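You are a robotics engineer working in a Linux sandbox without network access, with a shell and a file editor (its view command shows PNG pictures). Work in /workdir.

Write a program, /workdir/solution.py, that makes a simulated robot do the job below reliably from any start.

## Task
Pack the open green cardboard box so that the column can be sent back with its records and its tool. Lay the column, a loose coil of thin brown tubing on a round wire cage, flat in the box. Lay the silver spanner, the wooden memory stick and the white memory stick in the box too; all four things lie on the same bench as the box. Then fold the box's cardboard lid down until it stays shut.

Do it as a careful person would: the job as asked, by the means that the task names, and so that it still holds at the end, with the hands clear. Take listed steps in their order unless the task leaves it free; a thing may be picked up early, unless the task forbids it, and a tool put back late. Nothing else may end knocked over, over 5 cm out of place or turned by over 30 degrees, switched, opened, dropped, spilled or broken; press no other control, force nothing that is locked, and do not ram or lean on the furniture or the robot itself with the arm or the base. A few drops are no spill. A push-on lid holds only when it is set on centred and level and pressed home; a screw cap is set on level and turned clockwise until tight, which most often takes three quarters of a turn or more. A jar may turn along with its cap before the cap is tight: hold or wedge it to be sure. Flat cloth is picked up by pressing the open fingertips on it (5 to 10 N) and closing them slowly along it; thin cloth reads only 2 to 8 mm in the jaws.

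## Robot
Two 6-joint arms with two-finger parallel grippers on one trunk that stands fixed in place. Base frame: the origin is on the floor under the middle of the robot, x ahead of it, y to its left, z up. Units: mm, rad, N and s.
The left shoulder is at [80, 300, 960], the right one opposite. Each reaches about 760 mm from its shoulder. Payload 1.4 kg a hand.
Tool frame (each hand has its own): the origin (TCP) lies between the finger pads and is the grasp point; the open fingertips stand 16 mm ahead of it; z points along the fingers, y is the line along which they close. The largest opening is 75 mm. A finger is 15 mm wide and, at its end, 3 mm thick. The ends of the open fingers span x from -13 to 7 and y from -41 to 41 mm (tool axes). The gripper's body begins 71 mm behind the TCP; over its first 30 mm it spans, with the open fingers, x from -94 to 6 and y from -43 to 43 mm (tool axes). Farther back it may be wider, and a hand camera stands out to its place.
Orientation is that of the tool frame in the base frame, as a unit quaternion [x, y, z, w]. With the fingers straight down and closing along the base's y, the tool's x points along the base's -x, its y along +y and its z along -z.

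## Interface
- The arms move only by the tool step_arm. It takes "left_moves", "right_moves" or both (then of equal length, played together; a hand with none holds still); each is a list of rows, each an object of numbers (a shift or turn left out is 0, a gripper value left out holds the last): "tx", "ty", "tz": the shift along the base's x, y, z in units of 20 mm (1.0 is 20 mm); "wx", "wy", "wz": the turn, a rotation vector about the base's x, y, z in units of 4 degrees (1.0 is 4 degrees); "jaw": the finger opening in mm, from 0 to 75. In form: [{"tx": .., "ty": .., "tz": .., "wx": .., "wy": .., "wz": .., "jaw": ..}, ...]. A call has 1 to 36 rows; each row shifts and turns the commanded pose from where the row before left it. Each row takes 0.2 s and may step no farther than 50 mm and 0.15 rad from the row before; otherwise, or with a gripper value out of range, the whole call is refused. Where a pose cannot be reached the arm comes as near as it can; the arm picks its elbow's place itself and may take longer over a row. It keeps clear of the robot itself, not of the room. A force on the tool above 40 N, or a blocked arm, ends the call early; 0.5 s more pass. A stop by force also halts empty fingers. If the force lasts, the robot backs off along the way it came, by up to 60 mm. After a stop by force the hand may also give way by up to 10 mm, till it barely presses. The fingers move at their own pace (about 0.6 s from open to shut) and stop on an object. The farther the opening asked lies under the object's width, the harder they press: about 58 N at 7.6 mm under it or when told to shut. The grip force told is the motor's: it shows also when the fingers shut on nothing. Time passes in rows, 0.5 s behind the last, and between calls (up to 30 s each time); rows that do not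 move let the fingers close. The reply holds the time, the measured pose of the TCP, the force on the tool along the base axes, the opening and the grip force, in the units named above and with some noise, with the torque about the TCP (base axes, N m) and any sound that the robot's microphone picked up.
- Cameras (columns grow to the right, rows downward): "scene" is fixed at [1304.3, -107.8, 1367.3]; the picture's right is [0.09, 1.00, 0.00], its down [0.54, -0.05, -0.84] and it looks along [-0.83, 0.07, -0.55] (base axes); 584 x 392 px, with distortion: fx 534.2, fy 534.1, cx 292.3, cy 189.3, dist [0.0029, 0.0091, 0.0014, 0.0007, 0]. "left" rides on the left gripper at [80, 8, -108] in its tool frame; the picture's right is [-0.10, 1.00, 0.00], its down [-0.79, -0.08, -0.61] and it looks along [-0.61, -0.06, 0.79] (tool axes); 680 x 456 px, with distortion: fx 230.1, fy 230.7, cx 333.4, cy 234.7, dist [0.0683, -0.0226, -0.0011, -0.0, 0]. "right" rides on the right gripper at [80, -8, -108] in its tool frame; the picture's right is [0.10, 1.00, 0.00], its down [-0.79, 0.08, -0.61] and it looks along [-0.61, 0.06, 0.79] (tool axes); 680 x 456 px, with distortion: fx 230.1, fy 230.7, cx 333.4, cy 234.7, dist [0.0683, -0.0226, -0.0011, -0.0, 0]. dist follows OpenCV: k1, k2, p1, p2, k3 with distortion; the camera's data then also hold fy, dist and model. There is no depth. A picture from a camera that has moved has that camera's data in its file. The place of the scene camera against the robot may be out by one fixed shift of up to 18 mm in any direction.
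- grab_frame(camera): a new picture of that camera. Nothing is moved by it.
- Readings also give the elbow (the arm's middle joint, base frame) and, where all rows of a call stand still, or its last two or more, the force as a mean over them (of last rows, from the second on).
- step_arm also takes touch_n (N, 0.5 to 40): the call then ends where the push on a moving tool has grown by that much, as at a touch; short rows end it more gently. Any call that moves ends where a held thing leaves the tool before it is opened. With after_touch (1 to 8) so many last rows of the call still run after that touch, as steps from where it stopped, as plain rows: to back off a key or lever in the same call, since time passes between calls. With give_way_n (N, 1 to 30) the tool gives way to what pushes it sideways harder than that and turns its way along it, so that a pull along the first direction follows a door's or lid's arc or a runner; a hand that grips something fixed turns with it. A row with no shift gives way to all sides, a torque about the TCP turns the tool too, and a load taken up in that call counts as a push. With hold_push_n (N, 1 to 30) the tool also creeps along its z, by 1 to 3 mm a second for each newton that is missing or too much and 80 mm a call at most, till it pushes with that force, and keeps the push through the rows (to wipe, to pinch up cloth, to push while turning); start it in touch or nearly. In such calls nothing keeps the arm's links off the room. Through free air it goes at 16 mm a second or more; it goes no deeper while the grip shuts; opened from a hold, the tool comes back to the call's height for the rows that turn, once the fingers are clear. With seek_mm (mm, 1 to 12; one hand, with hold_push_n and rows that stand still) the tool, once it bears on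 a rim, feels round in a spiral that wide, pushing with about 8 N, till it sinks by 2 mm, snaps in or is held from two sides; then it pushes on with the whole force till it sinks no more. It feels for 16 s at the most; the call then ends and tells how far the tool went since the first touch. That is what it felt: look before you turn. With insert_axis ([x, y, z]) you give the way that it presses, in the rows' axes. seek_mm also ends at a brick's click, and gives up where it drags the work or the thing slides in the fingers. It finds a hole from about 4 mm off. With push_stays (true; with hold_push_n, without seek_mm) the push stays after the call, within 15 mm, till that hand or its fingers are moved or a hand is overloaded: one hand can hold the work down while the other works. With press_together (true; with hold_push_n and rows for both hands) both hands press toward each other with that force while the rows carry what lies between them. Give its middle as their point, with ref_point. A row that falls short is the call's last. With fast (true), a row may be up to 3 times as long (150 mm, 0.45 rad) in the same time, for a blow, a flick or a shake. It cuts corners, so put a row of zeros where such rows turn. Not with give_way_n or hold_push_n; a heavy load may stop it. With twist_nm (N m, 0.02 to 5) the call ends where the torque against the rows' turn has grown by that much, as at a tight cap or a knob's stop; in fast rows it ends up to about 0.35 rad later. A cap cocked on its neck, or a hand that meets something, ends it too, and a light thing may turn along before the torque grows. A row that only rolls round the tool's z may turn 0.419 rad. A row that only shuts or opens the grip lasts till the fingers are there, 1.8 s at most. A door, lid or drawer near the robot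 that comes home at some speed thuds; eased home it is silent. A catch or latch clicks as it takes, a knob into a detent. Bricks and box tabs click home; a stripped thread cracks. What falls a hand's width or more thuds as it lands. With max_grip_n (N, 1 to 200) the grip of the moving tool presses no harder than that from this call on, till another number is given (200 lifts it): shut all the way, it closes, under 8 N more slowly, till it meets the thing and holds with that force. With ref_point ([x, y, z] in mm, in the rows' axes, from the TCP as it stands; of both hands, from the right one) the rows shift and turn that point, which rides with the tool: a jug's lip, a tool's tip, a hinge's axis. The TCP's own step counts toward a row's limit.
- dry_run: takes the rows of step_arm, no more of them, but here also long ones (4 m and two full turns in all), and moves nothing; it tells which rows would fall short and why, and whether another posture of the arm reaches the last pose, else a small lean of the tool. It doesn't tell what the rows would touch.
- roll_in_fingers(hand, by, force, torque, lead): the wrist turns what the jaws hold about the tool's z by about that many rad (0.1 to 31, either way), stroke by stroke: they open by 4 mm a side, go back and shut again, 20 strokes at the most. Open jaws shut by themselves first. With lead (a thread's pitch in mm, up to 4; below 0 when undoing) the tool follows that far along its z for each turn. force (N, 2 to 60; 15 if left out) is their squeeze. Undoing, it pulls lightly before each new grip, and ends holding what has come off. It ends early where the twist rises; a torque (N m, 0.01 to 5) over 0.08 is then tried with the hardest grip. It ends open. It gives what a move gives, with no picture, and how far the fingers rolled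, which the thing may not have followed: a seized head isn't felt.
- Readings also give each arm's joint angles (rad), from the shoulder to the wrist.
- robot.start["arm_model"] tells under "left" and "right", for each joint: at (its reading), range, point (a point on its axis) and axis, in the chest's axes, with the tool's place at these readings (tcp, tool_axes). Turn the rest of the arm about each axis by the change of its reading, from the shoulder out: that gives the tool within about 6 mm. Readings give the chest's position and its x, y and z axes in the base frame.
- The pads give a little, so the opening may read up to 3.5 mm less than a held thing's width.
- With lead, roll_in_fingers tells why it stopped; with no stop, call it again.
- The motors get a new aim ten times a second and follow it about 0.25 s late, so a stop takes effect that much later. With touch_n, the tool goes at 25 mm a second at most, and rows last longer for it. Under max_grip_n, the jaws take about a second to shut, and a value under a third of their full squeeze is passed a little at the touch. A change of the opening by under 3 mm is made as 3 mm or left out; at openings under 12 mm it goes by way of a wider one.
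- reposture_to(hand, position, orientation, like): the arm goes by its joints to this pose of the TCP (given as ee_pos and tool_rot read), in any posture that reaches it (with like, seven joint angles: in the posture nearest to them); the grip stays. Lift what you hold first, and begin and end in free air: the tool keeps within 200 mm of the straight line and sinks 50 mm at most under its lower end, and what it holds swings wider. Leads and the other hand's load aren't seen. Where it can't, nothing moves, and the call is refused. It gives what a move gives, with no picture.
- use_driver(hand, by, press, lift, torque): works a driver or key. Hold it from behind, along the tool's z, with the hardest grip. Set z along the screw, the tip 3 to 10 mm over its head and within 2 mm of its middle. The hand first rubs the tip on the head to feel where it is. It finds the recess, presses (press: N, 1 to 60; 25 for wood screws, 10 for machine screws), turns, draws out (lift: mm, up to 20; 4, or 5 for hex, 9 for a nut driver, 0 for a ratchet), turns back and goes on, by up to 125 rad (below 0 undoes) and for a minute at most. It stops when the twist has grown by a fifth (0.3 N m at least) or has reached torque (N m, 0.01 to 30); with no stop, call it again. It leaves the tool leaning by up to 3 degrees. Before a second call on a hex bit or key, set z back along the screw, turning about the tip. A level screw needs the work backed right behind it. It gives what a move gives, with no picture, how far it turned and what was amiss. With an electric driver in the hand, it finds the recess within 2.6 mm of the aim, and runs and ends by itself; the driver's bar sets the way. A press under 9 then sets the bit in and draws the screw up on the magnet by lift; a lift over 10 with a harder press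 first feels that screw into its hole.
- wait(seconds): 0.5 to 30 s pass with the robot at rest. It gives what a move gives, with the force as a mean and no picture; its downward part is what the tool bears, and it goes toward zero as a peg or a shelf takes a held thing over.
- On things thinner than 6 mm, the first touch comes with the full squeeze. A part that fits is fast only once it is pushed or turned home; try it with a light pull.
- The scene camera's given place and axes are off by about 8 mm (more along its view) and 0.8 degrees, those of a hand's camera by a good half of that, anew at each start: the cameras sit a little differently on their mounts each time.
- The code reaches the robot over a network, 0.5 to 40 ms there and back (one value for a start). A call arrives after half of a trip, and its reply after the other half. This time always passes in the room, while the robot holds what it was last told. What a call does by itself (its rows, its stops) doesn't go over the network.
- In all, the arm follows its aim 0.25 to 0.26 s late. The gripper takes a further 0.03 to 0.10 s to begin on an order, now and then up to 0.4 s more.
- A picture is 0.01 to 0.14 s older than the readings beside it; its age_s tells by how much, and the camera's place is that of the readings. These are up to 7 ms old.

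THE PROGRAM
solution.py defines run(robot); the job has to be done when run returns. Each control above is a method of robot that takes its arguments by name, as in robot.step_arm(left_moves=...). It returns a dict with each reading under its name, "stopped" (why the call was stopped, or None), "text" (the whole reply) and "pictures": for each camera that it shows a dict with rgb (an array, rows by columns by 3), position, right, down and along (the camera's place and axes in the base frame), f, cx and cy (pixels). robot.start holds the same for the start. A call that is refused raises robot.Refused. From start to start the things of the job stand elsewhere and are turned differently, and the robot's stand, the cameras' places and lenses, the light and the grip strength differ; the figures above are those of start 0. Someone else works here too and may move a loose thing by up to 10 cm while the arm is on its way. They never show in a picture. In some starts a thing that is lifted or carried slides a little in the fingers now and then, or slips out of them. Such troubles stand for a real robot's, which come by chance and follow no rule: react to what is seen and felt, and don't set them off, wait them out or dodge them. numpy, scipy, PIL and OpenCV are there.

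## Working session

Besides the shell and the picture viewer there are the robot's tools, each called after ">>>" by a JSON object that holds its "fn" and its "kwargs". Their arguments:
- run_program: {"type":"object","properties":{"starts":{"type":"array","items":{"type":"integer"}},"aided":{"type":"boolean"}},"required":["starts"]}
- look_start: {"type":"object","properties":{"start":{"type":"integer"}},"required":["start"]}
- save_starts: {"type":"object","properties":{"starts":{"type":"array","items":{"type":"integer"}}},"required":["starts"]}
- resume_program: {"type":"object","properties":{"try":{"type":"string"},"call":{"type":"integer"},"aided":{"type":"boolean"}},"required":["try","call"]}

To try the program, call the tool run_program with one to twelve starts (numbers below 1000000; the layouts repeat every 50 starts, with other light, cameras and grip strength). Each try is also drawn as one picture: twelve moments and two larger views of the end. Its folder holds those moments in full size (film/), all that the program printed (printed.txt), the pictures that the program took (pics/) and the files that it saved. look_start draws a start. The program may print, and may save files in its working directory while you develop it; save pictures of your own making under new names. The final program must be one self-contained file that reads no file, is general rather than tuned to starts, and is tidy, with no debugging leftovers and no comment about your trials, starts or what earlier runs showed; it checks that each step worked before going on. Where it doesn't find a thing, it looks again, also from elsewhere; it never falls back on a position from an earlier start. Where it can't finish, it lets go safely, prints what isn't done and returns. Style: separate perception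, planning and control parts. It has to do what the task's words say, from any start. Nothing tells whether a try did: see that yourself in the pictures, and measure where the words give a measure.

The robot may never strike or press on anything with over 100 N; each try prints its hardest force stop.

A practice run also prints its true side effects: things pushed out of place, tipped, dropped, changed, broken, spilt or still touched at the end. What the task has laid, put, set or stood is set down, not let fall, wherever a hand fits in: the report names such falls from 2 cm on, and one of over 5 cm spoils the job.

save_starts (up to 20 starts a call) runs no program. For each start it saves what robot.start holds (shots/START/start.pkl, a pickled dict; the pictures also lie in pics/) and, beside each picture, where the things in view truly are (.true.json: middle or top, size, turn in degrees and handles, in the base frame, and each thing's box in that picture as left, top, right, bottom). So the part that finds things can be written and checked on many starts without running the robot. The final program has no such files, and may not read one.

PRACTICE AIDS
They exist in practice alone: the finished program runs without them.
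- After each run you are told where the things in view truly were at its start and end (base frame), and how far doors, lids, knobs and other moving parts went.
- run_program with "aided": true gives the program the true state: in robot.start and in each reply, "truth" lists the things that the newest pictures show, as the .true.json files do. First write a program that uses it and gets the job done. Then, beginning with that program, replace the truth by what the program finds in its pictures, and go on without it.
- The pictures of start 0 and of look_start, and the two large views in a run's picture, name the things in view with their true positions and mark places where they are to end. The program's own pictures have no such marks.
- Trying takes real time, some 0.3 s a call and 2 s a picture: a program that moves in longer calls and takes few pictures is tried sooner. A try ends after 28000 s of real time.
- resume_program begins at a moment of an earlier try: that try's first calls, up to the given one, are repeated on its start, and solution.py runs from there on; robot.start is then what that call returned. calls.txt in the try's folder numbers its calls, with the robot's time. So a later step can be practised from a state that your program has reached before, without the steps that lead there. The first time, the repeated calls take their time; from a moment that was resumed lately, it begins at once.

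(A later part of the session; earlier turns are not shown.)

```bash
cd /workdir; cat src/c_view.py src/d1_track.py
```

```text
# ======================================================================================
# Perception: pictures and the box
# ======================================================================================

# Sections through a finger: (z, least x, thickness there, thickness at x = 6), in the tool frame.
FINGER_SECTIONS = ((16, -5, 3, 3), (0, -16, 5, 6), (-20, -30, 9, 13), (-40, -58, 14, 24), (-55, -92, 17, 33),
                   (-66, -92, 17, 33))


def corners(xs, ys, zs):
    return np.array([(x, y, z) for x in xs for y in ys for z in zs], float)


def hand_solids(jaw):
    """Convex pieces of the hand that its own camera sees, as corner points in the tool frame."""
    solids = [corners((-94, 4), (-44, 44), (-88, -62)), corners((-70, -15), (-30, 30), (-150, -80))]
    for side in (1, -1):
        rings = [np.array([(x0, 0, z), (6, 0, z), (6, thick, z), (x0, thin, z)]) for z, x0, thin, thick in FINGER_SECTIONS]
        solids += [(np.vstack(pair) + [0, jaw / 2, 0]) * [1, side, 1] for pair in zip(rings, rings[1:])]
    return solids


class Lens:
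    def __init__(self, picture):
        self.focal = np.array([picture["f"], picture.get("fy", picture["f"])])
        self.centre = np.array([picture["cx"], picture["cy"]])
        self.dist = np.array(picture.get("dist", np.zeros(5)), float)
        self.size = np.array(picture["rgb"].shape[1::-1])

    def project(self, local):
        """Pixels of points in the camera's frame; those behind or far beside it land far outside."""
        xy = local[..., :2] / np.maximum(local[..., 2:], 1e-3)
        x, y = np.moveaxis(xy, -1, 0)
        k1, k2, p1, p2, k3 = self.dist
        r2 = np.minimum(x * x + y * y, 3.6)
        bent = xy * (1 + r2 * (k1 + r2 * (k2 + r2 * k3)))[..., None]
        x, y = np.clip(x, -2, 2), np.clip(y, -2, 2)
        bent += np.stack([2 * p1 * x * y + p2 * (r2 + 2 * x * x), p1 * (r2 + 2 * y * y) + 2 * p2 * x * y], -1)
        return np.clip(bent * self.focal + self.centre, -5000, 5000)

    def sees(self, pixels, border=2):
        return np.all((pixels >= border) & (pixels < self.size - 1 - border), -1)


def sample(image, pixels):
    flat = pixels.reshape(-1, pixels.shape[-2], 2).astype(np.float32)
    values = cv2.remap(image, flat[..., 0], flat[..., 1], cv2.INTER_LINEAR, borderMode=cv2.BORDER_REPLICATE)
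    return values.reshape(pixels.shape[:-1] + image.shape[2:])


def told_pose(picture):
    return np.array(picture["position"], float), np.array([picture[k] for k in ("right", "down", "along")]).T


def bench_colour(picture):
    """The colour of the bench in front of the robot, or None if the picture shows too little of it."""
    grid = np.array([(x, y, BENCH_Z) for x in range(440, 740, 6) for y in range(-520, 440, 6)])
    lens = Lens(picture)
    position, axes = told_pose(picture)
    pixels = lens.project((grid - position) @ axes)
    columns, rows = pixels[lens.sees(pixels)].astype(int).T
    colours = picture["rgb"][rows, columns].astype(np.float32)
    bright = colours.sum(1)
    if len(colours) < 300:
        return None
    light = (bright > 0.7 * np.percentile(picture["rgb"].sum(2), 97)) & (colours.max(1) < 252)
    if light.sum() < 200:
        return None
    level = np.median(bright[light])
    return np.median(colours[light] / bright[light, None], 0).astype(np.float32) * level


class View:
    """A picture, with colours scaled so that the bench is 1, and what was read beside it."""

    def __init__(self, camera, picture, white, angles, jaws):
        self.camera, self.angles, self.jaws = camera, angles, jaws
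        self.lens = Lens(picture)
        self.pose = self.told = told_pose(picture)
        self.colour = picture["rgb"].astype(np.float32) / white
        self.hidden = np.zeros(self.colour.shape[:2], np.uint8)
        red, green, blue = np.moveaxis(cv2.GaussianBlur(self.colour, (0, 0), 0.8), -1, 0)
        self.green = np.minimum(green - 0.7 * red - 0.3 * blue, 1.25 * green - blue) / (green + 0.08)

    def local(self, points, pose=None):
        position, axes = pose or self.pose
        return (points - position) @ axes

    def project(self, points, pose=None):
        return self.lens.project(self.local(points, pose))

    def hide_balls(self, centres, radii):
        local = self.local(centres)
        for pixel, point, radius in zip(self.lens.project(local), local, radii):
            if point[2] > 1.5 * radius:
                size = radius * self.lens.focal[0] * np.linalg.norm(point) / point[2] ** 2
                cv2.circle(self.hidden, tuple(int(v) for v in pixel), int(size) + 2, 1, -1)

    def hide_solids(self, solids, rim):
        for solid in solids:
            hull = cv2.convexHull(self.project(solid).astype(np.int32))
            cv2.fillConvexPoly(self.hidden, hull, 1)
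            cv2.polylines(self.hidden, [hull], True, 1, 2 * rim)


def box_solids(box):
    """The box's hull and its lid, each as (origin, rotation, low corner, high corner)."""
    return [(*box.frame, np.array([*-BOX_HALF, BENCH_Z]), np.array([*BOX_HALF, RIM_Z])),
            (*box.lid_frame(), np.array([-BOX_HALF[0], 0, -1.0]), np.array([BOX_HALF[0], LID_LENGTH, 1.0]))]


def rays_hit(solid, eye, points, reach=np.inf):
    """Whether the rays from the eye through the points meet the solid, within reach times their length."""
    origin, rot, low, high = solid
    start, way = (eye - origin) @ rot, (points - eye) @ rot + 1e-9
    near, far = (low - start) / way, (high - start) / way
    enter, leave = np.minimum(near, far).max(-1), np.maximum(near, far).min(-1)
    return (enter < leave) & (leave > 0) & (enter < reach)


def outline(box, eye):
    """Points on the outline that box and lid show to an eye: (solid's index, point in its frame, edge's axis)."""
    solids, found = box_solids(box), [np.empty((0, 5))]
    for index, (origin, rot, low, high) in enumerate(solids):
        local_eye, bounds = (eye - origin) @ rot, np.array([low, high])
        facing = np.array([local_eye < low, local_eye > high])
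        for axis in range(3):
            i, j = (axis + 1) % 3, (axis + 2) % 3
            for a, b in np.ndindex(2, 2):
                if facing[a, i] != facing[b, j] and high[axis] - low[axis] > 20:
                    steps = np.arange(low[axis] + 5, high[axis] - 3, 7.0)
                    rows = np.tile([0.0, 0, 0, index, axis], (len(steps), 1))
                    rows[:, axis], rows[:, i], rows[:, j] = steps, bounds[a, i], bounds[b, j]
                    other = solids[1 - index]
                    padded = (*other[:2], other[2] - 3, other[3] + 3)
                    found.append(rows[~rays_hit(padded, eye, rows[:, :3] @ rot.T + origin)])
    rows = np.vstack(found)
    return rows[:, 3].astype(int), rows[:, :3], rows[:, 4].astype(int)


def on_solids(box, index, points):
    origins, rots = (np.array(part) for part in list(zip(*box_solids(box)))[:2])
    return rotate(rots[index], points) + origins[index]


@dataclass
class Edges:
    """Where points of the box's outline were seen in a picture."""
    index: np.ndarray
    points: np.ndarray
    pixels: np.ndarray
    normals: np.ndarray
    expected: int

    def misses(self, view, pose, box):
        return np.sum((view.project(on_solids(box, self.index, self.points), pose) - self.pixels) * self.normals, -1)


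def strongest_peaks(profiles, merit, offsets):
    """For each profile the offset of its peak of highest merit, and whether it has one."""
    merit = merit * (profiles >= np.roll(profiles, 1, 1)) * (profiles > np.roll(profiles, -1, 1))
    rows, best = np.arange(len(merit)), np.argmax(merit, 1).clip(1, len(offsets) - 2)
    before, at, after = (profiles[rows, best + k] for k in (-1, 0, 1))
    return offsets[best] + 0.25 * np.clip((before - after) / np.minimum(before - 2 * at + after, -1e-9), -1, 1), merit[rows, best] > 0


def find_edges(view, box, reach):
    """Searches across the expected outline, up to reach pixels, for the step from green to anything else."""
    index, points, axis = outline(box, view.pose[0])
    world = on_solids(box, index, points)
    pixels = view.project(world)
    keep = view.lens.sees(pixels, 4) & (view.local(world)[:, 2] > 25)
    keep[keep] = view.hidden[tuple(pixels[keep].astype(int).T[::-1])] == 0
    index, points, axis, world, pixels = (a[keep] for a in (index, points, axis, world, pixels))
    if not keep.any():
        return Edges(index, points, pixels, pixels, 0)
    along = unit(view.project(on_solids(box, index, points + np.eye(3)[axis])) - pixels)
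    middles = np.array([(low + high) / 2 for _, _, low, high in box_solids(box)])[index]
    inward = view.project(on_solids(box, index, points + 0.02 * (middles - points))) - pixels
    normals = along[:, ::-1] * [1, -1]
    normals *= -np.sign(np.sum(normals * inward, -1, keepdims=True))

    offsets = np.arange(-reach - 4, reach + 4.1, 0.5)
    line = pixels[:, None] + offsets[:, None] * normals[:, None]
    strip = line + np.array([-1.5, 0, 1.5])[:, None, None, None] * along[:, None]
    green, colour = sample(view.green, strip).mean(0), sample(view.colour, strip).mean(0)
    blind = ndimage.maximum_filter1d((sample(view.hidden, line) > 0) | ~view.lens.sees(line, 0), 13, axis=1)
    green = ndimage.uniform_filter1d(green, 3, axis=1)
    inner = np.roll(ndimage.maximum_filter1d(green, 5, axis=1), 4, 1)
    outer = np.roll(ndimage.uniform_filter1d(green, 5, axis=1), -6, 1)
    contrast = np.linalg.norm(ndimage.gaussian_filter1d(colour, 1.4, axis=1, order=1), axis=-1)
    good = (inner - outer > 0.04) & (inner > 0.04) & (outer < 0.05) & (contrast > 0.012) & ~blind & (np.abs(offsets) <= reach)
    merit = good * np.sqrt(contrast * np.abs(inner - outer)) * (2 + offsets / reach * (reach > 8))
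    shift, hit = strongest_peaks(contrast, merit, offsets)
    return Edges(index[hit], points[hit], (pixels + shift[:, None] * normals)[hit], normals[hit], len(hit))


def guess_box(view, lids):
    """The few poses of the box whose silhouettes best cover the green in a picture, the best first."""
    green = cv2.morphologyEx((view.green > 0.055).astype(np.uint8), cv2.MORPH_OPEN, np.ones((2, 2), np.uint8))
    green = ndimage.binary_fill_holes(cv2.morphologyEx(green, cv2.MORPH_CLOSE, np.ones((5, 5), np.uint8)))
    gain = np.where(green, 1, np.where(view.hidden, 0, -0.8)).astype(np.float32)
    gain = cv2.resize(gain, None, fx=0.25, fy=0.25, interpolation=cv2.INTER_AREA)

    def scores(box, shifts):
        solids = [corners(*zip(low, high)) @ rot.T + origin for origin, rot, low, high in box_solids(box)]
        for pair in np.round((view.project(np.array(solids) + shifts[:, None, None]) - 1.5) * 4).astype(np.int32):
            mask = np.zeros(gain.shape, np.uint8)
            for pixels in pair:
                cv2.fillConvexPoly(mask, cv2.convexHull(pixels), 1, shift=4)
            yield cv2.mean(gain, mask)[0] * cv2.countNonZero(mask)

    def best(box, shifts):
        found = list(scores(box, shifts))
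        x, y, _ = shifts[np.argmax(found)]
        return max(found), replace(box, x=box.x + x, y=box.y + y)

    coarse = corners(np.arange(360, 800, 40), np.arange(-320, 360, 40), [0])
    fine = corners(*[np.arange(-24, 25, 8)] * 2, [0])
    found = [best(best(Box(0, 0, yaw * DEG, lid), coarse)[1], fine) for yaw in range(-180, 180, 8) for lid in lids]
    kept = []
    for _, box in sorted(found, key=lambda pair: -pair[0]):
        if all(abs(wrap(box.yaw - other.yaw)) > 20 * DEG or box.lid != other.lid for other in kept):
            kept.append(box)
    return kept[:4]


# The finger's two edges that its camera sees against the room; y counts from the pad.
FINGER_OUTLINES = (((-49.7, 2.1, -37.9), (-28.4, 1.1, -11.3), (-17.7, 0.5, 1.7), (-5.4, 0.7, 16.2), (2, 1, 17.6)),
                   ((6.7, 3.1, 14), (6.3, 5.9, 0.4), (6.8, 7.7, -12.1), (7.6, 15, -31.9)))


def find_fingers(view, mount, reach):
    """Points of the fingers' outline, the pixels at which the dark ends there, their normals, and how many were sought."""
    pairs = np.array([pair for line in FINGER_OUTLINES for pair in zip(line, line[1:])]) + [0, view.jaws[view.camera] / 2, 0]
    pairs = np.repeat(np.vstack([pairs, pairs * [1, -1, 1]]), 4, axis=0)
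    way = pairs[:, 1] - pairs[:, 0]
    points = pairs[:, 0] + way * np.resize([0.125, 0.375, 0.625, 0.875], len(way))[:, None]
    pixels = view.project(points, mount)
    normals = unit(view.project(points + unit(way), mount) - pixels)[:, ::-1] * [1, -1] * np.sign(points[:, 1:2])
    offsets = np.arange(-reach - 3, reach + 3.1, 0.5)
    grey = sample(view.colour.mean(2), pixels[:, None] + offsets[:, None] * normals[:, None])
    slope = ndimage.gaussian_filter1d(grey, 1.4, axis=1, order=1)
    good = (np.roll(grey, 5, 1) < 0.35) & (np.roll(grey, -5, 1) > 0.45) & (np.abs(offsets) <= reach)
    shift, hit = strongest_peaks(slope, good * slope, offsets)
    return points[hit], (pixels + shift[:, None] * normals)[hit], normals[hit], len(hit)


# ======================================================================================
# Perception: where cameras, hands and box truly are
# ======================================================================================

class Calibration:
    """An iterated Kalman filter over the cameras' mounts, the arms' errors and the box's pose."""

    MOUNT = {"scene": slice(0, 6), "left": slice(6, 12), "right": slice(12, 18)}
    ARM = {"left": slice(18, 27), "right": slice(27, 36)}   # the joints' zero errors, then the TCP's error at the start
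    BOX, SLACK = slice(36, 40), slice(40, 46)               # the slack is one picture's own error of pose
    AT_REST, ANYWHERE = np.array([0.3, 0.3, 0.1 * DEG, 0.3 * DEG]), np.array([40, 40, 10 * DEG, 15 * DEG])
    POSTURE = np.array([*np.array([0.05, 0.08, 0.08, 0.15, 0.1, 0.1]) * DEG, 0.3, 0.3, 0.3])     # change from picture to picture

    def __init__(self, start):
        chest = np.array(start["chest position"])
        self.nominal = {hand: Kinematics(start["arm_model"][hand], chest) for hand in HANDS}
        self.first_poses = {hand: read_pose(start, hand) for hand in HANDS}
        self.first_angles = {hand: self.nominal[hand].inverse(*self.first_poses[hand])[0] for hand in HANDS}
        self.mounts = {hand: chained(inverted(self.first_poses[hand]), told_pose(start["pictures"][hand])) for hand in HANDS}
        mount, arm = [3, 3, 5.5] + [0.4 * DEG] * 3, [*np.array([0.6, 0.6, 0.7, 3.5, 2, 2.5]) * DEG, 5, 7, 3]
        self.mean = np.zeros(46)
        self.cov = np.diag(np.r_[[12] * 3, [0.9 * DEG] * 3, mount, mount, arm, arm, np.ones(10)] ** 2)

    @property
    def box(self):
        return Box(*self.mean[self.BOX])

    def offsets(self, hand):
        """True angles less read ones."""
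        return self.mean[self.ARM[hand]][:6]

    def base_shift(self, hand, state):
        errors = state[self.ARM[hand]]
        return self.first_poses[hand][0] + errors[6:] - self.nominal[hand].forward(self.first_angles[hand] + errors[:6])[0]

    def kinematics(self, hand):
        """The arm as it truly stands; it goes with true angles."""
        true = copy(self.nominal[hand])
        true.base = true.base + self.base_shift(hand, self.mean)
        true.low, true.high = true.low + self.offsets(hand), true.high + self.offsets(hand)
        return true

    def tool_pose(self, hand, read_angles, state):
        p, rot = self.nominal[hand].forward(read_angles + state[self.ARM[hand]][:6])
        return p + self.base_shift(hand, state), rot

    def mount(self, hand, state):
        return shifted(self.mounts[hand], state[self.MOUNT[hand]])

    def camera_pose(self, view, state=None):
        state, camera = self.mean if state is None else state, view.camera
        if camera == "scene":
            return shifted(view.told, state[self.MOUNT[camera]] + 0.3 * state[self.SLACK])
        return shifted(chained(self.tool_pose(camera, view.angles[camera], state), self.mount(camera, state)), state[self.SLACK])

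    def doubt(self, hand, read_angles):
        """The standard error of the TCP's place relative to the box."""
        def place(state):
            return Box(*state[self.BOX]).local(self.tool_pose(hand, read_angles, state)[0])

        slopes = np.array([place(self.mean + step) - place(self.mean) for step in np.eye(len(self.mean)) * 1e-4]) / 1e-4
        return float(np.sqrt(np.trace(slopes.T @ self.cov @ slopes)))

    def fit(self, camera, mean, cov, measure, reaches):
        """Fits to what measure(state, reach) finds. Gives the result, its share of the outline and its surprise."""
        mean, cov = mean.copy(), cov.copy()
        mean[self.SLACK], cov[self.SLACK], cov[:, self.SLACK] = 0, 0, 0
        cov[self.SLACK, self.SLACK] = np.diag(np.repeat([0.7, 0.15 * DEG], 3) ** 2)
        prior, steps, state = np.linalg.inv(cov), np.diag(1e-2 * np.sqrt(np.diag(cov))), mean
        used = np.r_[self.MOUNT[camera], self.ARM.get(camera, slice(0, 0)), self.BOX, self.SLACK]
        for reach in reaches:
            misses, expected = measure(state, reach)
            for _ in range(2):
                now = misses(state)
                slopes = np.zeros((len(now), len(state)))
                for k in used:
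                    slopes[:, k] = (misses(state + steps[k]) - now) / steps[k, k]
                weights = 1 / (1 + (now / max(0.7, reach / 5)) ** 2) / max(1.3, reach / 6) ** 2
                info = prior + slopes.T * weights @ slopes
                state = state - np.linalg.solve(info, slopes.T @ (weights * now) + prior @ (state - mean))
        close = int(np.sum(np.abs(misses(state)) < 1))
        return Fit(state, np.linalg.inv(info), close, close / max(expected, 1), float((state - mean) @ prior @ (state - mean)))

    def fit_box(self, view, guess=None):
        """Fits to the box's outline: with the box at rest, or with the box anywhere near a guess."""
        mean, cov = self.mean.copy(), self.cov.copy()
        cov[self.BOX, self.BOX] += np.diag((self.AT_REST if guess is None else self.ANYWHERE) ** 2)
        if guess is not None:
            mean[self.BOX] = astuple(guess)
        if view.camera in HANDS:
            cov[self.ARM[view.camera], self.ARM[view.camera]] += np.diag(self.POSTURE ** 2)

        def measure(state, reach):
            view.pose = self.camera_pose(view, state)
            edges = find_edges(view, Box(*state[self.BOX]), reach)
            return lambda s: edges.misses(view, self.camera_pose(view, s), Box(*s[self.BOX])), edges.expected

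        return self.fit(view.camera, mean, cov, measure, (20, 10, 5, 3) if view.camera == "scene" else (45, 30, 15, 8, 4, 3))

    def fit_fingers(self, view):
        def measure(state, reach):
            points, pixels, normals, expected = find_fingers(view, self.mount(view.camera, state), reach)
            return lambda s: np.sum((view.project(points, self.mount(view.camera, s)) - pixels) * normals, -1), expected

        return self.fit(view.camera, self.mean, self.cov, measure, (25, 15, 8, 4, 2))

    def adopt(self, fit):
        self.mean, self.cov = fit.state.copy(), fit.cov
        self.mean[self.SLACK] = 0


@dataclass
class Fit:
    state: np.ndarray
    cov: np.ndarray
    count: int                          # points of the outline that were found where the fit puts them
    share: float
    surprise: float                     # squared Mahalanobis distance from what was expected

    @property
    def good(self):
        return self.count >= 25 and self.share > 0.55 and self.surprise < 40
```

```bash
cd /workdir; cat src/d2_things.py src/d4_eyes.py src/e_clear.py
```

```text
# ======================================================================================
# Perception: the things
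# ======================================================================================

BENCH_AREA = np.array([[260.0, -600.0], [800.0, 620.0]])
ORANGE, WHITE, METAL, PLAIN = range(4)  # what a spot may look like


def around(centre, reach):
    return np.array([centre[:2] - reach, centre[:2] + reach])


def ramp(values, zero, one):
    return np.clip((values - zero) / (one - zero), 0, 1)


def patch(x0, x1, y0, y1, step=3.5):
    return corners(np.linspace(x0, x1, int((x1 - x0) / step) + 1), np.linspace(y0, y1, int((y1 - y0) / step) + 1), [0])[:, :2]


def arc(radius, count, x=0.0):
    angles = np.arange(count) * 2 * np.pi / count
    return np.column_stack([x + radius * np.cos(angles), radius * np.sin(angles)])


def border(x0, x1, half):
    """Strips just outside the long sides and the back of a stick's body."""
    return [patch(x0, x1, half + 2, half + 6), patch(x0, x1, -half - 6, -half - 2), patch(x0 - 6, x0 - 2, -half, half)]


@dataclass(frozen=True)
class Template:
    """How a thing looks from above: parts (look, weight, points), and strips round it that do not have its look."""
    height: float
    parts: list
    strips: list
    threshold: float


TEMPLATES = {
    COLUMN: Template(17, [(ORANGE, 0.25, np.vstack([arc(r, 48)[k * 12:k * 12 + 12] for r in (72, 74, 76)])) for k in range(4)],
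                     [arc(40, 24), arc(105, 48)], 0.35),
    SPANNER: Template(4, [(METAL, 0.25, patch(-52, -2, -3, 3, 3)), (METAL, 0.25, patch(2, 50, -3, 3, 3)),
                          (METAL, 0.25, arc(5.5, 8, -62)), (METAL, 0.25, np.vstack([patch(52, 64, y, y) for y in (-7, 7)]))],
                      [patch(-48, 42, 8, 12, 4), patch(-48, 42, -12, -8, 4), patch(-82, -75, -4, 4), patch(75, 82, -4, 4)], 0.4),
    WOODEN_STICK: Template(9, [(ORANGE, 0.45, patch(-30, -8, -8.5, 8.5)), (ORANGE, 0.45, patch(-4, 18, -8.5, 8.5)),
                               (METAL, 0.1, patch(23, 31, -4, 4))], border(-32, 20, 10.5) + [patch(24, 28, -10, 10)], 0.5),
    WHITE_STICK: Template(7, [(WHITE, 0.375, patch(-21, -8, -8, 8, 3)), (WHITE, 0.375, patch(-5, 8, -8, 8, 3)),
                              (METAL, 0.25, patch(12, 21, -4.5, 4.5, 3))], border(-22.5, 9.5, 9.5) + [patch(25, 29, -8, 8)], 0.35),
}


def card_solids(box):
    """The box's four walls and its lid, a little thickened."""
    (origin, rot, low, high), lid = box_solids(box)
    solids = [(*lid[:2], lid[2] - 3, lid[3] + 3)]
    for axis, end in np.ndindex(2, 2):
        bounds = np.array([low - 3, high + 3])
        bounds[1 - end, axis] = bounds[end, axis] + (CARD + 6) * (1 - 2 * end)
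        solids.append((origin, rot, *bounds))
    return solids


def local_median(values, seen, size):
    """The median round each spot, with unseen spots filled from the nearest seen ones."""
    nearest = ndimage.distance_transform_edt(~seen[::4, ::4], return_distances=False, return_indices=True)
    coarse = ndimage.median_filter(values[::4, ::4][tuple(nearest)], size // 4 | 1, mode="nearest")
    return cv2.resize(coarse, None, fx=4, fy=4)[:values.shape[0], :values.shape[1]]


class TopView:
    """What some views show of a level plane: how much each spot has of each look. Rows run along x."""

    STEP = 1.5

    def __init__(self, views, box, area, height):
        self.low = area[0]
        xs, ys = (np.arange(a, b, self.STEP, dtype=np.float32) for a, b in area.T)
        self.points = np.stack([*np.meshgrid(xs, ys, indexing="ij"), np.full((len(xs), len(ys)), height, np.float32)], -1)
        looks, weights = np.zeros((len(xs), len(ys), 4), np.float32), np.zeros((len(xs), len(ys)), np.float32)
        for view in views:
            local, eye = view.local(self.points), view.pose[0]
            pixels = view.lens.project(local)
            seen = view.lens.sees(pixels) & (local[..., 2] > 30) & (sample(view.hidden, pixels) == 0)
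            for solid in card_solids(box):
                seen[seen] = ~rays_hit(solid, eye, self.points[seen], 1)
            if seen[::4, ::4].sum() > 20:
                weight = seen * (view.lens.focal[0] * (eye[2] - height) / np.sum(local ** 2, -1)) ** 2
                looks += weight[..., None] * self.looks_of(sample(view.colour, pixels), seen)
                weights += weight
        self.seen = weights > 0
        self.maps = np.dstack([looks / np.maximum(weights, 1e-9)[..., None], self.seen]).astype(np.float32)

    def looks_of(self, colour, seen):
        red, green, blue = np.moveaxis(cv2.GaussianBlur(colour, (0, 0), 0.7), -1, 0)
        light, tint = np.log(0.3 * red + 0.6 * green + 0.1 * blue + 0.03), (blue - 0.75 * green - 0.25 * red) / (green + 0.05)
        ground_light, ground_tint = (local_median(values, seen, int(66 / self.STEP)) for values in (light, tint))
        lighter, bluer = light - ground_light, tint - ground_tint
        in_box = ramp(local_median((green - red) / (green + 0.03), seen, int(66 / self.STEP)), 0.1, 0.2)
        on_bench = ramp(ground_light, -0.9, -0.6) * ramp(ground_tint, 0.035, 0.02)
        orange = ramp((red - blue) / (red + blue + 0.05), 0.06, 0.22) * (red > 1.1 * green)
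        grey = ramp(tint, 0.16, 0.1) * ramp(tint, -0.12, -0.06) * ramp(np.abs(red - green) / (green + 0.05), 0.2, 0.1)
        white = np.clip(bluer / 0.045 + np.clip(lighter / 0.2, -1.2, 0.8), 0, 1) * grey * ramp(light, -1.5, -1.0)
        metal = np.clip(np.maximum(np.abs(lighter) / 0.25, bluer / 0.05) - 0.15, 0, 1) * grey
        plain = ramp(np.abs(bluer) * (1 - 0.6 * in_box), 0.05, 0.02) * ramp(np.abs(lighter + 0.1), 0.6, 0.25)
        return np.dstack([orange, white, metal, plain * np.maximum(on_bench, in_box)])

    def read(self, look, points, poses):
        """For each pose (x, y, yaw): the mean look over those of the points that are seen, and their share."""
        world = points @ transposed(turn(2, poses[:, 2])[:, :2, :2]) + poses[:, None, :2]
        pixels = ((world - self.low) / self.STEP)[..., ::-1].astype(np.float32)
        value, seen = (cv2.remap(np.ascontiguousarray(self.maps[..., k]), pixels, None, cv2.INTER_LINEAR).mean(1) for k in (look, -1))
        return value / np.maximum(seen, 0.3), seen

    def scores(self, template, poses):
        parts, shares = np.array([self.read(look, points, poses) for look, _, points in template.parts]).transpose(1, 0, 2)
        weights = np.array([weight for _, weight, _ in template.parts])
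        main = [k for k, part in enumerate(template.parts) if part[1] == weights.max()]
        strips = np.array([self.read(template.parts[0][0], points, poses)[0] for points in template.strips])
        score = 0.7 * weights @ parts + 0.3 * parts[main].min(0) - 0.7 * strips.mean(0) - 0.3 * strips.max(0)
        plain = np.sort([self.read(PLAIN, points, poses)[0] for points in template.strips], axis=0)
        score *= 0.5 + 0.5 * plain[-1] if template.parts[0][0] == ORANGE else ramp(0.15 * plain[0] + 0.85 * plain[1:].mean(0), 0.2, 0.85)
        return score * np.minimum(weights @ shares / 0.7, 1)

    def blank(self, thing):
        """Takes a thing that is known out of the maps."""
        self.maps[thing_distance(replace(thing, centre=thing.centre + 50 * UP), self.points) < 6] = 0

    def best_near(self, kind, pose, rng):
        span = np.array([10, 10, 15 * DEG])
        pose, cost = refine(lambda trial: -self.scores(TEMPLATES[kind], trial), pose[None], pose - span, pose + span, rng, rounds=7)
        return pose, -cost

    def find(self, kind, rng):
        """The pose (x, y, yaw) at which the maps are most like the thing, and its score."""
        template = TEMPLATES[kind]
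        look = self.maps[..., template.parts[0][0]]
        if kind is COLUMN:
            spots, yaws = self.points[::4, ::4].reshape(-1, 3), [0]
        else:
            merit = (cv2.GaussianBlur(look, (0, 0), 2) * cv2.blur(self.maps[..., PLAIN], (25, 25)))[::3, ::3].ravel()
            spots, yaws = self.points[::3, ::3].reshape(-1, 3)[np.argsort(-merit)[:1200]], np.arange(36) * 10 * DEG
        poses = np.vstack([spots * [1, 1, 0] + [0, 0, yaw] for yaw in yaws])
        scores = np.concatenate([self.scores(template, poses[k:k + 20000]) for k in range(0, len(poses), 20000)])
        found = []
        for _ in range(3):
            first = poses[np.argmax(scores)]
            found.append(self.best_near(kind, first, rng))
            scores[(np.linalg.norm(poses[:, :2] - first[:2], axis=1) < 25) & (np.cos(poses[:, 2] - first[2]) > 0)] = -1
        return max(found, key=lambda pair: pair[1])


def find_thing(kind, views, box, area, known, rng):
    """The thing of this kind in an area, or None; and its score. Known things are not taken for it."""
    template = TEMPLATES[kind]
    top = TopView(views, box, area, BENCH_Z + template.height)
    for other in known:
        top.blank(other)
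    pose, score = top.find(kind, rng)
    ground = FLOOR_Z if box.holds(pose) else BENCH_Z
    return Thing(kind, np.array([*pose[:2], ground + kind.size[2] / 2]), pose[2]) if score > template.threshold else None, score


def is_there(thing, views, box, rng):
    """Whether views show at least a fair likeness of a thing at its place."""
    top = TopView(views, box, around(thing.centre, 50 + thing.kind.size[0] / 2), BENCH_Z + TEMPLATES[thing.kind].height)
    return top.best_near(thing.kind, np.array([*thing.centre[:2], thing.yaw]), rng)[1] > 0.2


# ======================================================================================
# Perception: pictures as calibrated views
# ======================================================================================

class Eyes:
    """Turns pictures into calibrated views, and keeps track of the box."""

    def __init__(self, start):
        self.calibration = Calibration(start)
        self.whites = {}
        self.mount_known, self.box_known = set(), False

    @property
    def box(self):
        return self.calibration.box

    def view(self, camera, picture, reading, loads):
        """A view in which the arms and their loads (balls in the tool frame) are masked."""
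        white = bench_colour(picture)
        if white is not None or camera not in self.whites:
            self.whites[camera] = np.percentile(picture["rgb"], 95, axis=(0, 1)).astype(np.float32) if white is None else white
        poses = {hand: read_pose(reading, hand) for hand in HANDS}
        if camera in HANDS:
            poses[camera] = chained(told_pose(picture), inverted(self.calibration.mounts[camera]))
        angles = {hand: self.calibration.nominal[hand].inverse(*poses[hand])[0] for hand in HANDS}
        view = View(camera, picture, self.whites[camera], angles, {hand: reading[hand + "_gripper_width"] for hand in HANDS})
        if camera in HANDS and camera not in self.mount_known:
            fit = self.calibration.fit_fingers(view)
            if fit.good and fit.share > 0.65:
                self.calibration.adopt(fit)
                self.mount_known.add(camera)
        view.pose = self.calibration.camera_pose(view)
        for hand in HANDS:
            kin, q = self.calibration.kinematics(hand), angles[hand] + self.calibration.offsets(hand)
            p, rot = kin.forward(q)
            if hand in loads:
                view.hide_balls(loads[hand][:, :3] @ rot.T + p, loads[hand][:, 3] + 6)
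            if hand == camera:
                view.hide_solids([solid @ rot.T + p for solid in hand_solids(view.jaws[hand])], 4 if hand in self.mount_known else 12)
            else:
                centres, radii = arm_balls(kin, q, hand_balls(view.jaws[hand]))
                view.hide_balls(centres, radii + 8)
        return view

    def settle(self, view, fit):
        """Takes a fit over if it is good."""
        if fit.good:
            self.calibration.adopt(fit)
        view.pose = self.calibration.camera_pose(view)
        return fit.good

    def follow_box(self, view):
        """Whether the view shows the box where it is thought to be."""
        return self.settle(view, self.calibration.fit_box(view))

    def find_box(self, view, guesses):
        """Whether the view shows the box near one of the guesses."""
        fits = [self.calibration.fit_box(view, guess) for guess in guesses]
        return self.settle(view, max(fits, key=lambda fit: fit.good * fit.count * fit.share))

    def track_box(self, view, guesses):
        """Whether the view shows the box: near one of the guesses if there are any, or at rest, or anywhere."""
        if self.box_known and (self.find_box(view, guesses) if guesses else self.follow_box(view) or self.find_box(view, [self.box])):
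            return True
        found = self.find_box(view, guess_box(view, {0, LID_AJAR, max(self.box.lid, LID_AJAR)} if self.box_known else [LID_AJAR]))
        self.box_known |= found
        return found


# ======================================================================================
# Planning: clearance
# ======================================================================================

BEAM_FRONT, BEAM_TOP = 150.0, 905.0      # the beam that carries the arms
THING_SCALE = 1.5                       # grazing a thing matters less than shoving the box
# Balls (x, y, z, radius) that fill the hand, in the tool frame; a finger's y counts from its pad.
FINGER_BALLS = np.array(
    [(x, 1.5, 13.5, 2.5) for x in (4, -3)] + [(x, 3, 2, 3.5) for x in (3, -5, -12)]
    + [(x, 5, -12, 6) for x in (1, -10, -20)] + [(x, 8, -28, 9) for x in (-2, -18, -34)]
    + [(-4, 13, -44, 12), (-28, 11, -44, 11), (-52, 9, -46, 10)]
    + [(-7, 18, -58, 14), (-34, 14, -58, 12), (-60, 11, -58, 11), (-85, 9, -58, 9)], float)
BODY_BALLS = np.array(
    [(x, y, -76, 13) for x in (-84, -58, -30, -4) for y in (-33, 33)]
    + [(x, y, -74, 13) for x in (-84, -4) for y in (-11, 11)] + [(-44, 0, -74, 16)]
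    + [(-80, y, -102, 17) for y in (-15, 15)] + [(-44, 0, z, 31) for z in (-105, -130, -155, -180)]
    + [(x, 0, -114, 8) for x in (-4, 12, 28, 44, 60)] + [(72, 0, -114, 11), (86, 0, -114, 20)], float)
# Balls on the arm's links: (joint that they start from, link whose axes they use, x, y, z, radius).
LINK_BALLS = ([(0, 0, 0, 0, z, 42) for z in (90, 150, 210, 264)]
              + [(1, 1, -58 + 0.24 * z, 0, z, 37) for z in (30, 70, 110, 150, 185, 220)]
              + [(2, 2, 0, y, 0, 35) for y in (-14, 14)]
              + [(3, 2, x, 0, z, r) for x in (-48, -80) for z, r in ((0, 36), (-32, 28))])


def hand_balls(jaw):
    fingers = FINGER_BALLS + [0, jaw / 2, 0, 0]
    return np.vstack([fingers, fingers * [1, -1, 1, 1], BODY_BALLS])


def thing_balls(kind):
    """Balls that fill a thing, in its own frame."""
    length, width, height = kind.size
    if kind is COLUMN:
        radius = (CAGE_OUTER - CAGE_INNER) / 2
        return np.array([((CAGE_OUTER - radius) * np.cos(a), (CAGE_OUTER - radius) * np.sin(a), z, radius)
                         for a in np.arange(28) * 2 * np.pi / 28 for z in (radius - height / 2, height / 2 - radius)])
    radius = height / 2
    return np.array([(x, y, 0, radius) for y in (radius - width / 2, width / 2 - radius)
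                     for x in np.linspace(radius - length / 2, length / 2 - radius, int(length / 20) + 2)])


def arm_balls(kinematics, q, tool_balls):
    """Centres (..., n, 3) and radii (n) of the balls of a whole arm; the tool's come first."""
    places, rotations = kinematics.chain(q)
    tool = tool_balls[:, :3] @ transposed(rotations[-1]) + places[-1][..., None, :]
    links = np.stack([places[j] + rotations[k] @ np.array(ball[:3], float) for j, k, *ball in LINK_BALLS], -2)
    return np.concatenate([tool, links], -2), np.r_[tool_balls[:, 3], [ball[-1] for ball in LINK_BALLS]]


def outside(*gaps):
    """Signed distance to a solid that is bounded along axes at right angles, from the gap on each."""
    return np.sqrt(sum(np.maximum(g, 0) ** 2 for g in gaps)) + np.minimum(np.maximum.reduce(gaps), 0)


def wall_distance(box, points):
    x, y, z = np.moveaxis(box.local(points), -1, 0)
    middle = BOX_HALF - CARD / 2
    return outside(np.abs(outside(np.abs(x) - middle[0], np.abs(y) - middle[1])) - CARD / 2, z - RIM_Z)


def lid_distance(box, points, angle=None):
    origin, rot = box.lid_frame(angle)
    x, y, z = np.moveaxis((points - origin) @ rot, -1, 0)
    return outside(np.abs(x) - BOX_HALF[0], np.abs(y - LID_LENGTH / 2) - LID_LENGTH / 2, np.abs(z) - CARD / 2)


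def thing_distance(thing, points):
    x, y, z = np.moveaxis((points - thing.centre) @ thing.frame[1], -1, 0)
    length, width, height = thing.kind.size
    if thing.kind is COLUMN:
        radial = np.hypot(x, y)
        return outside(np.maximum(radial - CAGE_OUTER, CAGE_INNER - radial), z - height / 2)
    return outside(np.abs(x) - length / 2, np.abs(y) - width / 2, z - height / 2)


@dataclass
class World:
    """What one arm has to keep clear of."""
    box: Box
    things: list
    other_arm: tuple = None             # centres and radii of its balls

    def gaps(self, centres, radii, lid=True):
        """From balls to everything but the bench and the box's floor. Things count as farther off than they are."""
        nearest = np.minimum(wall_distance(self.box, centres), outside(centres[..., 0] - BEAM_FRONT, centres[..., 2] - BEAM_TOP))
        nearest = (np.minimum(nearest, lid_distance(self.box, centres)) if lid else nearest) - radii
        for thing in self.things:
            nearest = np.minimum(nearest, THING_SCALE * (thing_distance(thing, centres) - radii))
        return nearest

    def other_arm_distance(self, points):
        centres, radii = self.other_arm
        squares = (points ** 2).sum(-1)[..., None] - 2 * points @ centres.T + (centres ** 2).sum(-1)
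        return (np.sqrt(np.maximum(squares, 0)) - radii).min(-1)


class Body:
    """An arm in its world, with a given opening and what it holds."""

    def __init__(self, kinematics, world, jaw, load=None):
        self.kinematics, self.world = kinematics, world
        self.balls = hand_balls(jaw) if load is None else np.vstack([hand_balls(jaw), load])

    def gaps(self, q):
        centres, radii = arm_balls(self.kinematics, q, self.balls)
        gaps = np.minimum(self.world.gaps(centres, radii), centres[..., 2] - FLOOR_Z - radii)
        gaps[..., ::3] = np.minimum(gaps[..., ::3], self.world.other_arm_distance(centres[..., ::3, :]) - radii[::3] - 30)
        return gaps

    def clearance(self, q):
        return self.gaps(q).min(-1)
```

```bash
cd /workdir; cat src/f_path.py src/g_grasp.py src/h_lid.py
```

```text
# ======================================================================================
# Planning: paths
# ======================================================================================

JOINT_REACH = np.array([550.0, 500.0, 380.0, 260.0, 200.0, 130.0])    # mm that the hand sweeps per rad


def sweep(dq):
    return np.linalg.norm(dq * JOINT_REACH, axis=-1)


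def resample(path, step=None, count=None):
    along = np.r_[0, np.cumsum(sweep(np.diff(path, axis=0)) + 1e-6)]
    at = np.linspace(0, along[-1], count or int(along[-1] / step) + 2)
    return np.column_stack([np.interp(at, along, joint) for joint in path.T])


def connect(body, start, goal, margin, rng, tries=400):
    """A path that keeps the margin, by two random trees that grow toward each other."""
    kin = body.kinematics
    low = np.maximum(kin.low + 0.05, np.minimum(start, goal) - [0.5, 0.9, 0.6, 1.2, 1.0, 1.5])
    high = np.minimum(kin.high - 0.05, np.maximum(start, goal) + [0.5, 0.3, 1.0, 0.8, 1.0, 1.5])

    def grow(tree, target):
        nodes, parents = tree
        near = int(np.argmin(sweep(np.array(nodes) - target)))
        line = resample(np.array([nodes[near], target]), 9)[1:]
        blocked = np.flatnonzero(body.clearance(line) < margin)
        free = line[:blocked[0]] if len(blocked) else line
        for q in free[::-5][::-1]:
            nodes.append(q)
            parents.append(near)
            near = len(nodes) - 1
        return len(free) > 0, len(blocked) == 0

    def branch(tree):
        nodes, parents = tree
        index, line = len(nodes) - 1, []
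        while index >= 0:
            line.append(nodes[index])
            index = parents[index]
        return line

    trees = ([start], [-1]), ([goal], [-1])
    if grow(trees[0], goal)[1]:
        return np.array([start, goal])
    for attempt in range(tries):
        own, other = trees[attempt % 2], trees[1 - attempt % 2]
        target = rng.uniform(low, high)
        if attempt % 4 < 2:
            target = own[0][rng.integers(len(own[0]))] + rng.normal(size=6) * 70 / JOINT_REACH
        if grow(own, np.clip(target, kin.low + 0.05, kin.high - 0.05))[0] and grow(other, own[0][-1])[1]:
            return np.array(branch(trees[0])[::-1] + branch(trees[1]))
    return None


def relax(body, path, margin, wanted=45.0, rounds=120):
    """Shortens a path like a rubber band while it is pushed off whatever is near."""
    kin = body.kinematics
    probes = np.vstack([np.zeros(6), np.diag(0.5 / JOINT_REACH)])

    def strain(q):
        near = np.maximum(wanted - body.gaps(q), 0) / wanted
        return 40 * (near ** 6).sum(-1) ** 0.5 + 300 * np.maximum(0.25 - kin.room(q), 0) ** 2

    for level in (70, 35, 18):
        count = int(np.clip(sweep(np.diff(path, axis=0)).sum() / level, 4, 44))
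        for _ in range(rounds // 3):
            trial = resample(path, count=count)
            value = strain(trial[1:-1, None] + probes)
            push = (value[:, :1] - value[:, 1:]) / 0.5
            spacing = sweep(trial[1] - trial[0])
            pull = (trial[:-2] + trial[2:] - 2 * trial[1:-1]) * JOINT_REACH
            step = 0.35 * pull + np.clip(push * spacing ** 2 / 150, -3, 3)
            moved = trial.copy()
            moved[1:-1] = np.clip(trial[1:-1] + step / JOINT_REACH, kin.low + 0.03, kin.high - 0.03)
            if body.clearance(resample(moved, 9)).min() < margin:
                moved = trial + 0.3 * (moved - trial)
                if body.clearance(resample(moved, 9)).min() < margin:
                    break
            path = moved
    return path


def plan_path(body, start, goal, rng):
    """Joint angles from start to goal, as clear of everything as can be had; None if there is no way."""
    ends = body.clearance(np.array([start, goal])).min()
    for margin in (20, 12, 7, 3):
        margin = min(margin, ends - 2)
        path = connect(body, start, goal, margin, rng)
        if path is not None:
            return relax(body, shorten(body, path, margin), margin - 1)
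    return None


def shorten(body, path, margin):
    kept, index = [path[0]], 0
    while index < len(path) - 1:
        index = next((j for j in range(len(path) - 1, index + 1, -1)
                      if body.clearance(resample(path[[index, j]], 9)).min() >= margin), index + 1)
        kept.append(path[index])
    return np.array(kept)


# ======================================================================================
# Planning: how to take a thing and where to lay it
# ======================================================================================

HOVER = 40.0                            # the last stretch to a thing or to the floor is straight
PINCH = np.array([1.0, 0.0, 12.0])      # where the fingertips meet a flat thing, in the tool frame


def shortfall(value, wanted):
    """A cost that is 0 from the wanted value on, 30 at zero, and steep below."""
    return 30 * (np.maximum(wanted - value, 0) / wanted) ** 2 + 30 * np.maximum(-value, 0) / wanted


def tip_depth(rot, jaw):
    """How far the lowest corner of the fingertips is below the TCP."""
    return np.max(-rot[..., 2, :] @ corners((-5, 6), (-jaw / 2 - 2, jaw / 2 + 2), (FINGER_TIP,)).T, -1)


def way_out(rot):
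    """The direction in which the hand comes to a place and leaves it."""
    return unit(UP - 0.35 * rot[..., 2])


def pose_cost(kinematics, world, poses, jaw, ground, budget):
    """The cost of being near joint limits and obstacles in poses (position, rotation) of shape (k, n, ...)."""
    q, room = kinematics.solve(*poses)
    cost = shortfall(room.min(0), 0.25)
    worth = cost < budget
    centres, radii = arm_balls(kinematics, q[:, worth], hand_balls(jaw))
    above = np.where(radii > 8, centres[..., 2] - ground, np.inf)
    gaps = np.minimum(world.gaps(centres, radii), above + 4 - radii)
    cost[worth] += shortfall(gaps.min((0, 2)), 20)
    cost[~worth] += 150
    return cost


def hover(pose, share=1.0):
    return pose[0] + share * HOVER * way_out(pose[1]), pose[1]


def with_hover(p, rot):
    return np.array([p, hover((p, rot))[0]]), np.array([rot, rot])


def grasp_pose(thing, choice):
    """Choices (heading, pitch, roll, offset) as tool poses, and the thing's pose in the tool frame after the grip."""
    heading, pitch, roll, offset = np.moveaxis(choice, -1, 0)
    kind, rot = thing.kind, tool_rotation(heading, pitch, roll)
    level = transposed(tool_rotation(0.0, pitch))
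    if kind is COLUMN:
        to_wall = np.where(offset < 0, -1, 1)[..., None] * np.array([0, (CAGE_INNER + CAGE_OUTER) / 2, 0]) + 2 * UP
        return (thing.centre + rotate(turn(2, heading), to_wall), rot), (-rotate(level, to_wall), level)
    along = (kind.grip_at + kind.grip_range * offset)[..., None] * np.array([1.0, 0, 0])
    p = thing.centre + along @ thing.frame[1].T - rot @ PINCH
    p[..., 2] = BENCH_Z + tip_depth(rot, kind.grip_width)
    to_pinch = (p + rot @ PINCH - thing.centre) * UP + along
    squared = level @ turn(2, np.pi * (np.cos(heading - thing.yaw) < 0))
    return (p, rot), (PINCH - rotate(squared, to_pinch), squared)


def grasp_cost(kinematics, world, thing, choice):
    heading, pitch, roll, offset = choice.T
    kind = thing.kind
    if kind is COLUMN:
        cost = (roll / DEG) ** 2 / 3 + (pitch / DEG - 15) ** 2 / 400
    else:
        skew = wrap(2 * (heading - thing.yaw)) / 2
        cost = (roll / DEG) ** 2 / 14 + (skew / DEG) ** 2 / 70 + (pitch / DEG - 5) ** 2 / 400 + 3 * offset ** 2
    return cost + pose_cost(kinematics, world, with_hover(*grasp_pose(thing, choice)[0]), kind.opening, BENCH_Z, 60 - cost)


def lay_pose(box, kind, hold, choice):
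    """Choices (x, y, heading, pitch, roll) as tool poses at which the thing or a finger meets the box's floor.

    Pitch and roll are the thing's. Also returns the thing's poses, and how far its centre has yet to settle."""
    x, y, heading, pitch, roll = np.moveaxis(choice, -1, 0)
    thing_rot = turn(2, heading) @ turn(0, roll) @ turn(1, pitch)
    rot = thing_rot @ transposed(hold[1])
    slope = np.abs(thing_rot[..., 2, :]) * kind.size / 2
    centre = box.world(np.stack([x, y, 0 * x], -1))
    thing_depth = slope[..., 2] + (np.hypot if kind is COLUMN else np.add)(slope[..., 0], slope[..., 1])
    finger_depth = tip_depth(rot, kind.grip_width) + rotate(rot, hold[0])[..., 2]
    centre[..., 2] = FLOOR_Z + np.maximum(thing_depth, finger_depth)
    return (centre - rotate(rot, hold[0]), rot), (centre, thing_rot), centre[..., 2] - FLOOR_Z - kind.size[2] / 2


def lay_cost(kinematics, world, kind, hold, choice):
    pose, (centre, thing_rot), settle = lay_pose(world.box, kind, hold, choice)
    cost = 0.3 * settle + settle ** 2 / (60 if kind is COLUMN else 25) + (choice[:, 3:] ** 2).sum(1) * 20
    balls = thing_balls(kind)[::2 if kind is COLUMN else 1]
    points = balls[:, :3] @ transposed(thing_rot) + centre[:, None]
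    gaps = (BOX_HALF - CARD - np.abs(world.box.local(points)[..., :2])).min(-1) - balls[:, 3]
    for other in world.things:
        gaps = np.minimum(gaps, THING_SCALE * (thing_distance(replace(other, centre=other.centre + 50 * UP), points) - balls[:, 3]))
    cost += shortfall(gaps.min(1), 14) + np.maximum(gaps.mean(1) - 14, 0) / 20       # packed close, things leave room
    return cost + pose_cost(kinematics, world, with_hover(*pose), kind.grip_width + 14, FLOOR_Z, 70 - cost)


def lay_bounds(kind, slot=None):
    span = BOX_HALF - CARD - min(kind.size[:2]) / 2
    low, high = [*-span, -np.pi, -0.45, -0.6], [*span, np.pi, 0.45, 0.6]
    if slot is not None:
        low[0], high[0] = np.array(slot) * span[0]
    return low, high


GRASP_BOUNDS = [-np.pi, -25 * DEG, -25 * DEG, -1], [np.pi, 55 * DEG, 25 * DEG, 1]


def best_grasps(kinematics, world, thing, rng):
    """Some good grasps, and the cost of the best."""
    grasps = rng.uniform(*GRASP_BOUNDS, (4000, 4))
    grasps[:, 2] *= rng.random(len(grasps))
    costs = grasp_cost(kinematics, world, thing, grasps)
    return grasps[np.argsort(costs)[:60]], costs.min()


@dataclass
class Transfer:
    grasp: np.ndarray
    lay: np.ndarray
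    grasp_cost: float
    lay_cost: float

    @property
    def cost(self):
        return self.grasp_cost + self.lay_cost


def plan_transfer(kinematics, world, thing, rng, slot=None, seed=None):
    """A grasp and a place on the box's floor that suit each other; slot bounds the place along the box, from -1 to 1."""
    def costs(choice):
        hold = grasp_pose(thing, choice[:, :4])[1]
        return grasp_cost(kinematics, world, thing, choice[:, :4]), lay_cost(kinematics, world, thing.kind, hold, choice[:, 4:])

    low, high = (a + b for a, b in zip(GRASP_BOUNDS, lay_bounds(thing.kind, slot)))
    grasps = best_grasps(kinematics, world, thing, rng)[0]
    lays = rng.uniform(low[4:], high[4:], (12000, 5))
    lays[:, 3:] *= rng.random((len(lays), 1))
    starts = np.hstack([grasps[rng.integers(len(grasps), size=len(lays))], lays])
    if seed is not None:
        starts[0] = np.r_[seed.grasp, seed.lay]
    best = refine(lambda choice: sum(costs(choice)), starts, low, high, rng)[0]
    return Transfer(best[:4], best[4:], *(float(part[0]) for part in costs(best[None])))


def plan_lay(kinematics, world, kind, hold, seed, slot, rng):
    """Where and how to lay a thing that is held: as the seed says if that is still good."""
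    def cost(choice):
        return lay_cost(kinematics, world, kind, hold, choice)

    low, high = lay_bounds(kind, slot)
    lays = rng.uniform(low, high, (6000, 5))
    lays[:, 3:] *= rng.random((len(lays), 1))
    best, least = refine(cost, np.vstack([seed, lays]), low, high, rng)
    return best if least < cost(seed[None])[0] - 1.5 else seed


# ======================================================================================
# Planning: how to handle the lid
# ======================================================================================

LID_WIDE, LID_LET_GO = 98 * DEG, 8 * DEG
LID_APPROACH = 50.0
ACROSS_LID = np.array([[0, 0, 1], [1, 0, 0], [0, 1, 0]], float)     # the tool closes along the lid's normal


def lid_pose(box, choice):
    """Choices (place round the edge, inset, spin, flip, tilt, twist) as tool poses with the lid between the fingers."""
    place, inset, spin, flip, tilt, twist = np.moveaxis(choice, -1, 0)
    x = np.clip(place * 3, -1, 1) * (BOX_HALF[0] - inset)
    y = LID_LENGTH - inset - np.maximum(np.abs(place) * 3 - 1, 0) * 75
    origin, lid = box.lid_frame()
    rot = lid @ turn(2, spin) @ ACROSS_LID @ turn(2, np.pi * (flip < 0)) @ turn(0, tilt) @ turn(2, twist)
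    return np.stack([x, y, 0 * x], -1) @ lid.T + origin - 4 * rot[..., 2], rot


def backed_off(pose, by=LID_APPROACH):
    return pose[0] - by * pose[1][..., 2], pose[1]


def lid_gaps(kinematics, world, q, jaw):
    """The fingers' least gap to the lid, the fingers' to all else, and that of the rest of the arm."""
    count = 2 * len(FINGER_BALLS)
    centres, radii = arm_balls(kinematics, q, hand_balls(0.0))
    centres[:, :count] += (np.repeat([0.5, -0.5], count // 2) * jaw[:, None])[..., None] * kinematics.forward(q)[1][:, None, :, 1]
    to_lid = lid_distance(world.box, centres) - radii
    to_rest = np.minimum(world.gaps(centres, radii, lid=False), centres[..., 2] - BENCH_Z - radii)
    return to_lid[:, :count].min(1), to_rest[:, :count].min(1), np.minimum(to_lid, to_rest)[:, count:].min(1)


def steps_cost(kinematics, steps, cost, budget=90):
    """Adds the worst cost over steps (world, pose, opening, gap wanted between fingers and lid, and all else)."""
    solved = [kinematics.solve(*pose) for _, pose, *_ in steps]
    q, room = (np.array(part) for part in zip(*solved))
    cost = cost + shortfall(room.min(0), 0.25) + 40 * np.maximum(np.abs(np.diff(q, axis=0)).max((0, 2)) - 0.6, 0)
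    worth = cost < budget
    worst = np.zeros(worth.sum())
    for (world, _, jaw, lid_gap, other_gap), angles in zip(steps, q):
        to_lid, to_rest, arm = lid_gaps(kinematics, world, angles[worth], np.broadcast_to(jaw, cost.shape)[worth])
        here = shortfall(to_rest, other_gap) + shortfall(arm, 25)
        worst = np.maximum(worst, here + (shortfall(to_lid, lid_gap) if lid_gap else 0))
    cost[worth] += worst
    cost[~worth] += 200
    return cost


def lid_inset(local):
    """How far inside the lid's side edges and free edge points in its frame are."""
    return np.minimum(BOX_HALF[0] - np.abs(local[..., 0]), LID_LENGTH - local[..., 1])


def swing_steps(box, angle, choice, count):
    """Choices (flip, then place, inset, spin, tilt, twist, opening at the start and at the end) as (box, pose, opening)."""
    steps = []
    for share in np.linspace(0, 1, count):
        now = choice[..., 1:7] + share * (choice[..., 7:] - choice[..., 1:7])
        there = replace(box, lid=box.lid + share * (angle - box.lid))
        steps.append((there, lid_pose(there, np.concatenate([now[..., :3], choice[..., :1], now[..., 3:5]], -1)), now[..., 5]))
    return steps


def plan_swing(kinematics, world, angle, rng):
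    """How the open fingers, one on either side of the lid, can lead it down; and the cost of that."""
    def cost(choice):
        folds = swing_steps(world.box, angle, choice, 6)
        hold = np.inf
        for box, (p, rot), jaw in folds:
            origin, lid = box.lid_frame()
            for side in (0.5, -0.5):
                tip = p + 12 * rot[..., 2] + side * jaw[:, None] * rot[..., 1]
                hold = np.minimum(hold, lid_inset((tip - origin) @ lid))
        steps = [(replace(world, box=box), pose, jaw, 5, 5) for box, pose, jaw in folds]
        first, last = steps[0], steps[-1]
        steps = [(first[0], backed_off(first[1]), first[2], 8, 10), *steps,
                 (last[0], backed_off(last[1]), last[2], 5, 5)]
        ends = [(backed_off(pose, LID_APPROACH - FINGER_TIP)[0] - box.lid_frame()[0]) @ box.lid_frame()[1] for box, pose, _ in (folds[0], folds[-1])]
        out = -np.maximum(*map(lid_inset, ends))
        wander = np.abs(choice[:, 1] - choice[:, 7])
        return steps_cost(kinematics, steps, shortfall(hold, 18) + shortfall(out, 5) + 30 * wander ** 2 + choice[:, 6] / 30 + choice[:, 12] / 10)

    low, high = [-1, 10, -4, -0.9, -0.9, 14], [1, 35, 1, 0.9, 0.9, 75]
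    low, high = np.r_[-1, low, low], np.r_[1, high, high]
    samples = rng.uniform(low, high, (20000, 13))
    samples[:, 7] = np.clip(samples[:, 1] + rng.normal(size=len(samples)) * 0.1, -1, 1)
    for spin, place in ((3, 1), (9, 7)):
        samples[:, spin] = -np.pi / 2 * (1 + np.clip(samples[:, place] * 3, -1, 1)) + rng.normal(size=len(samples)) * 0.6
    samples[:, [4, 5, 10, 11]] *= rng.random((len(samples), 1))
    return refine(cost, np.clip(samples, low, high), low, high, rng, rounds=22, shrink=0.88)
```

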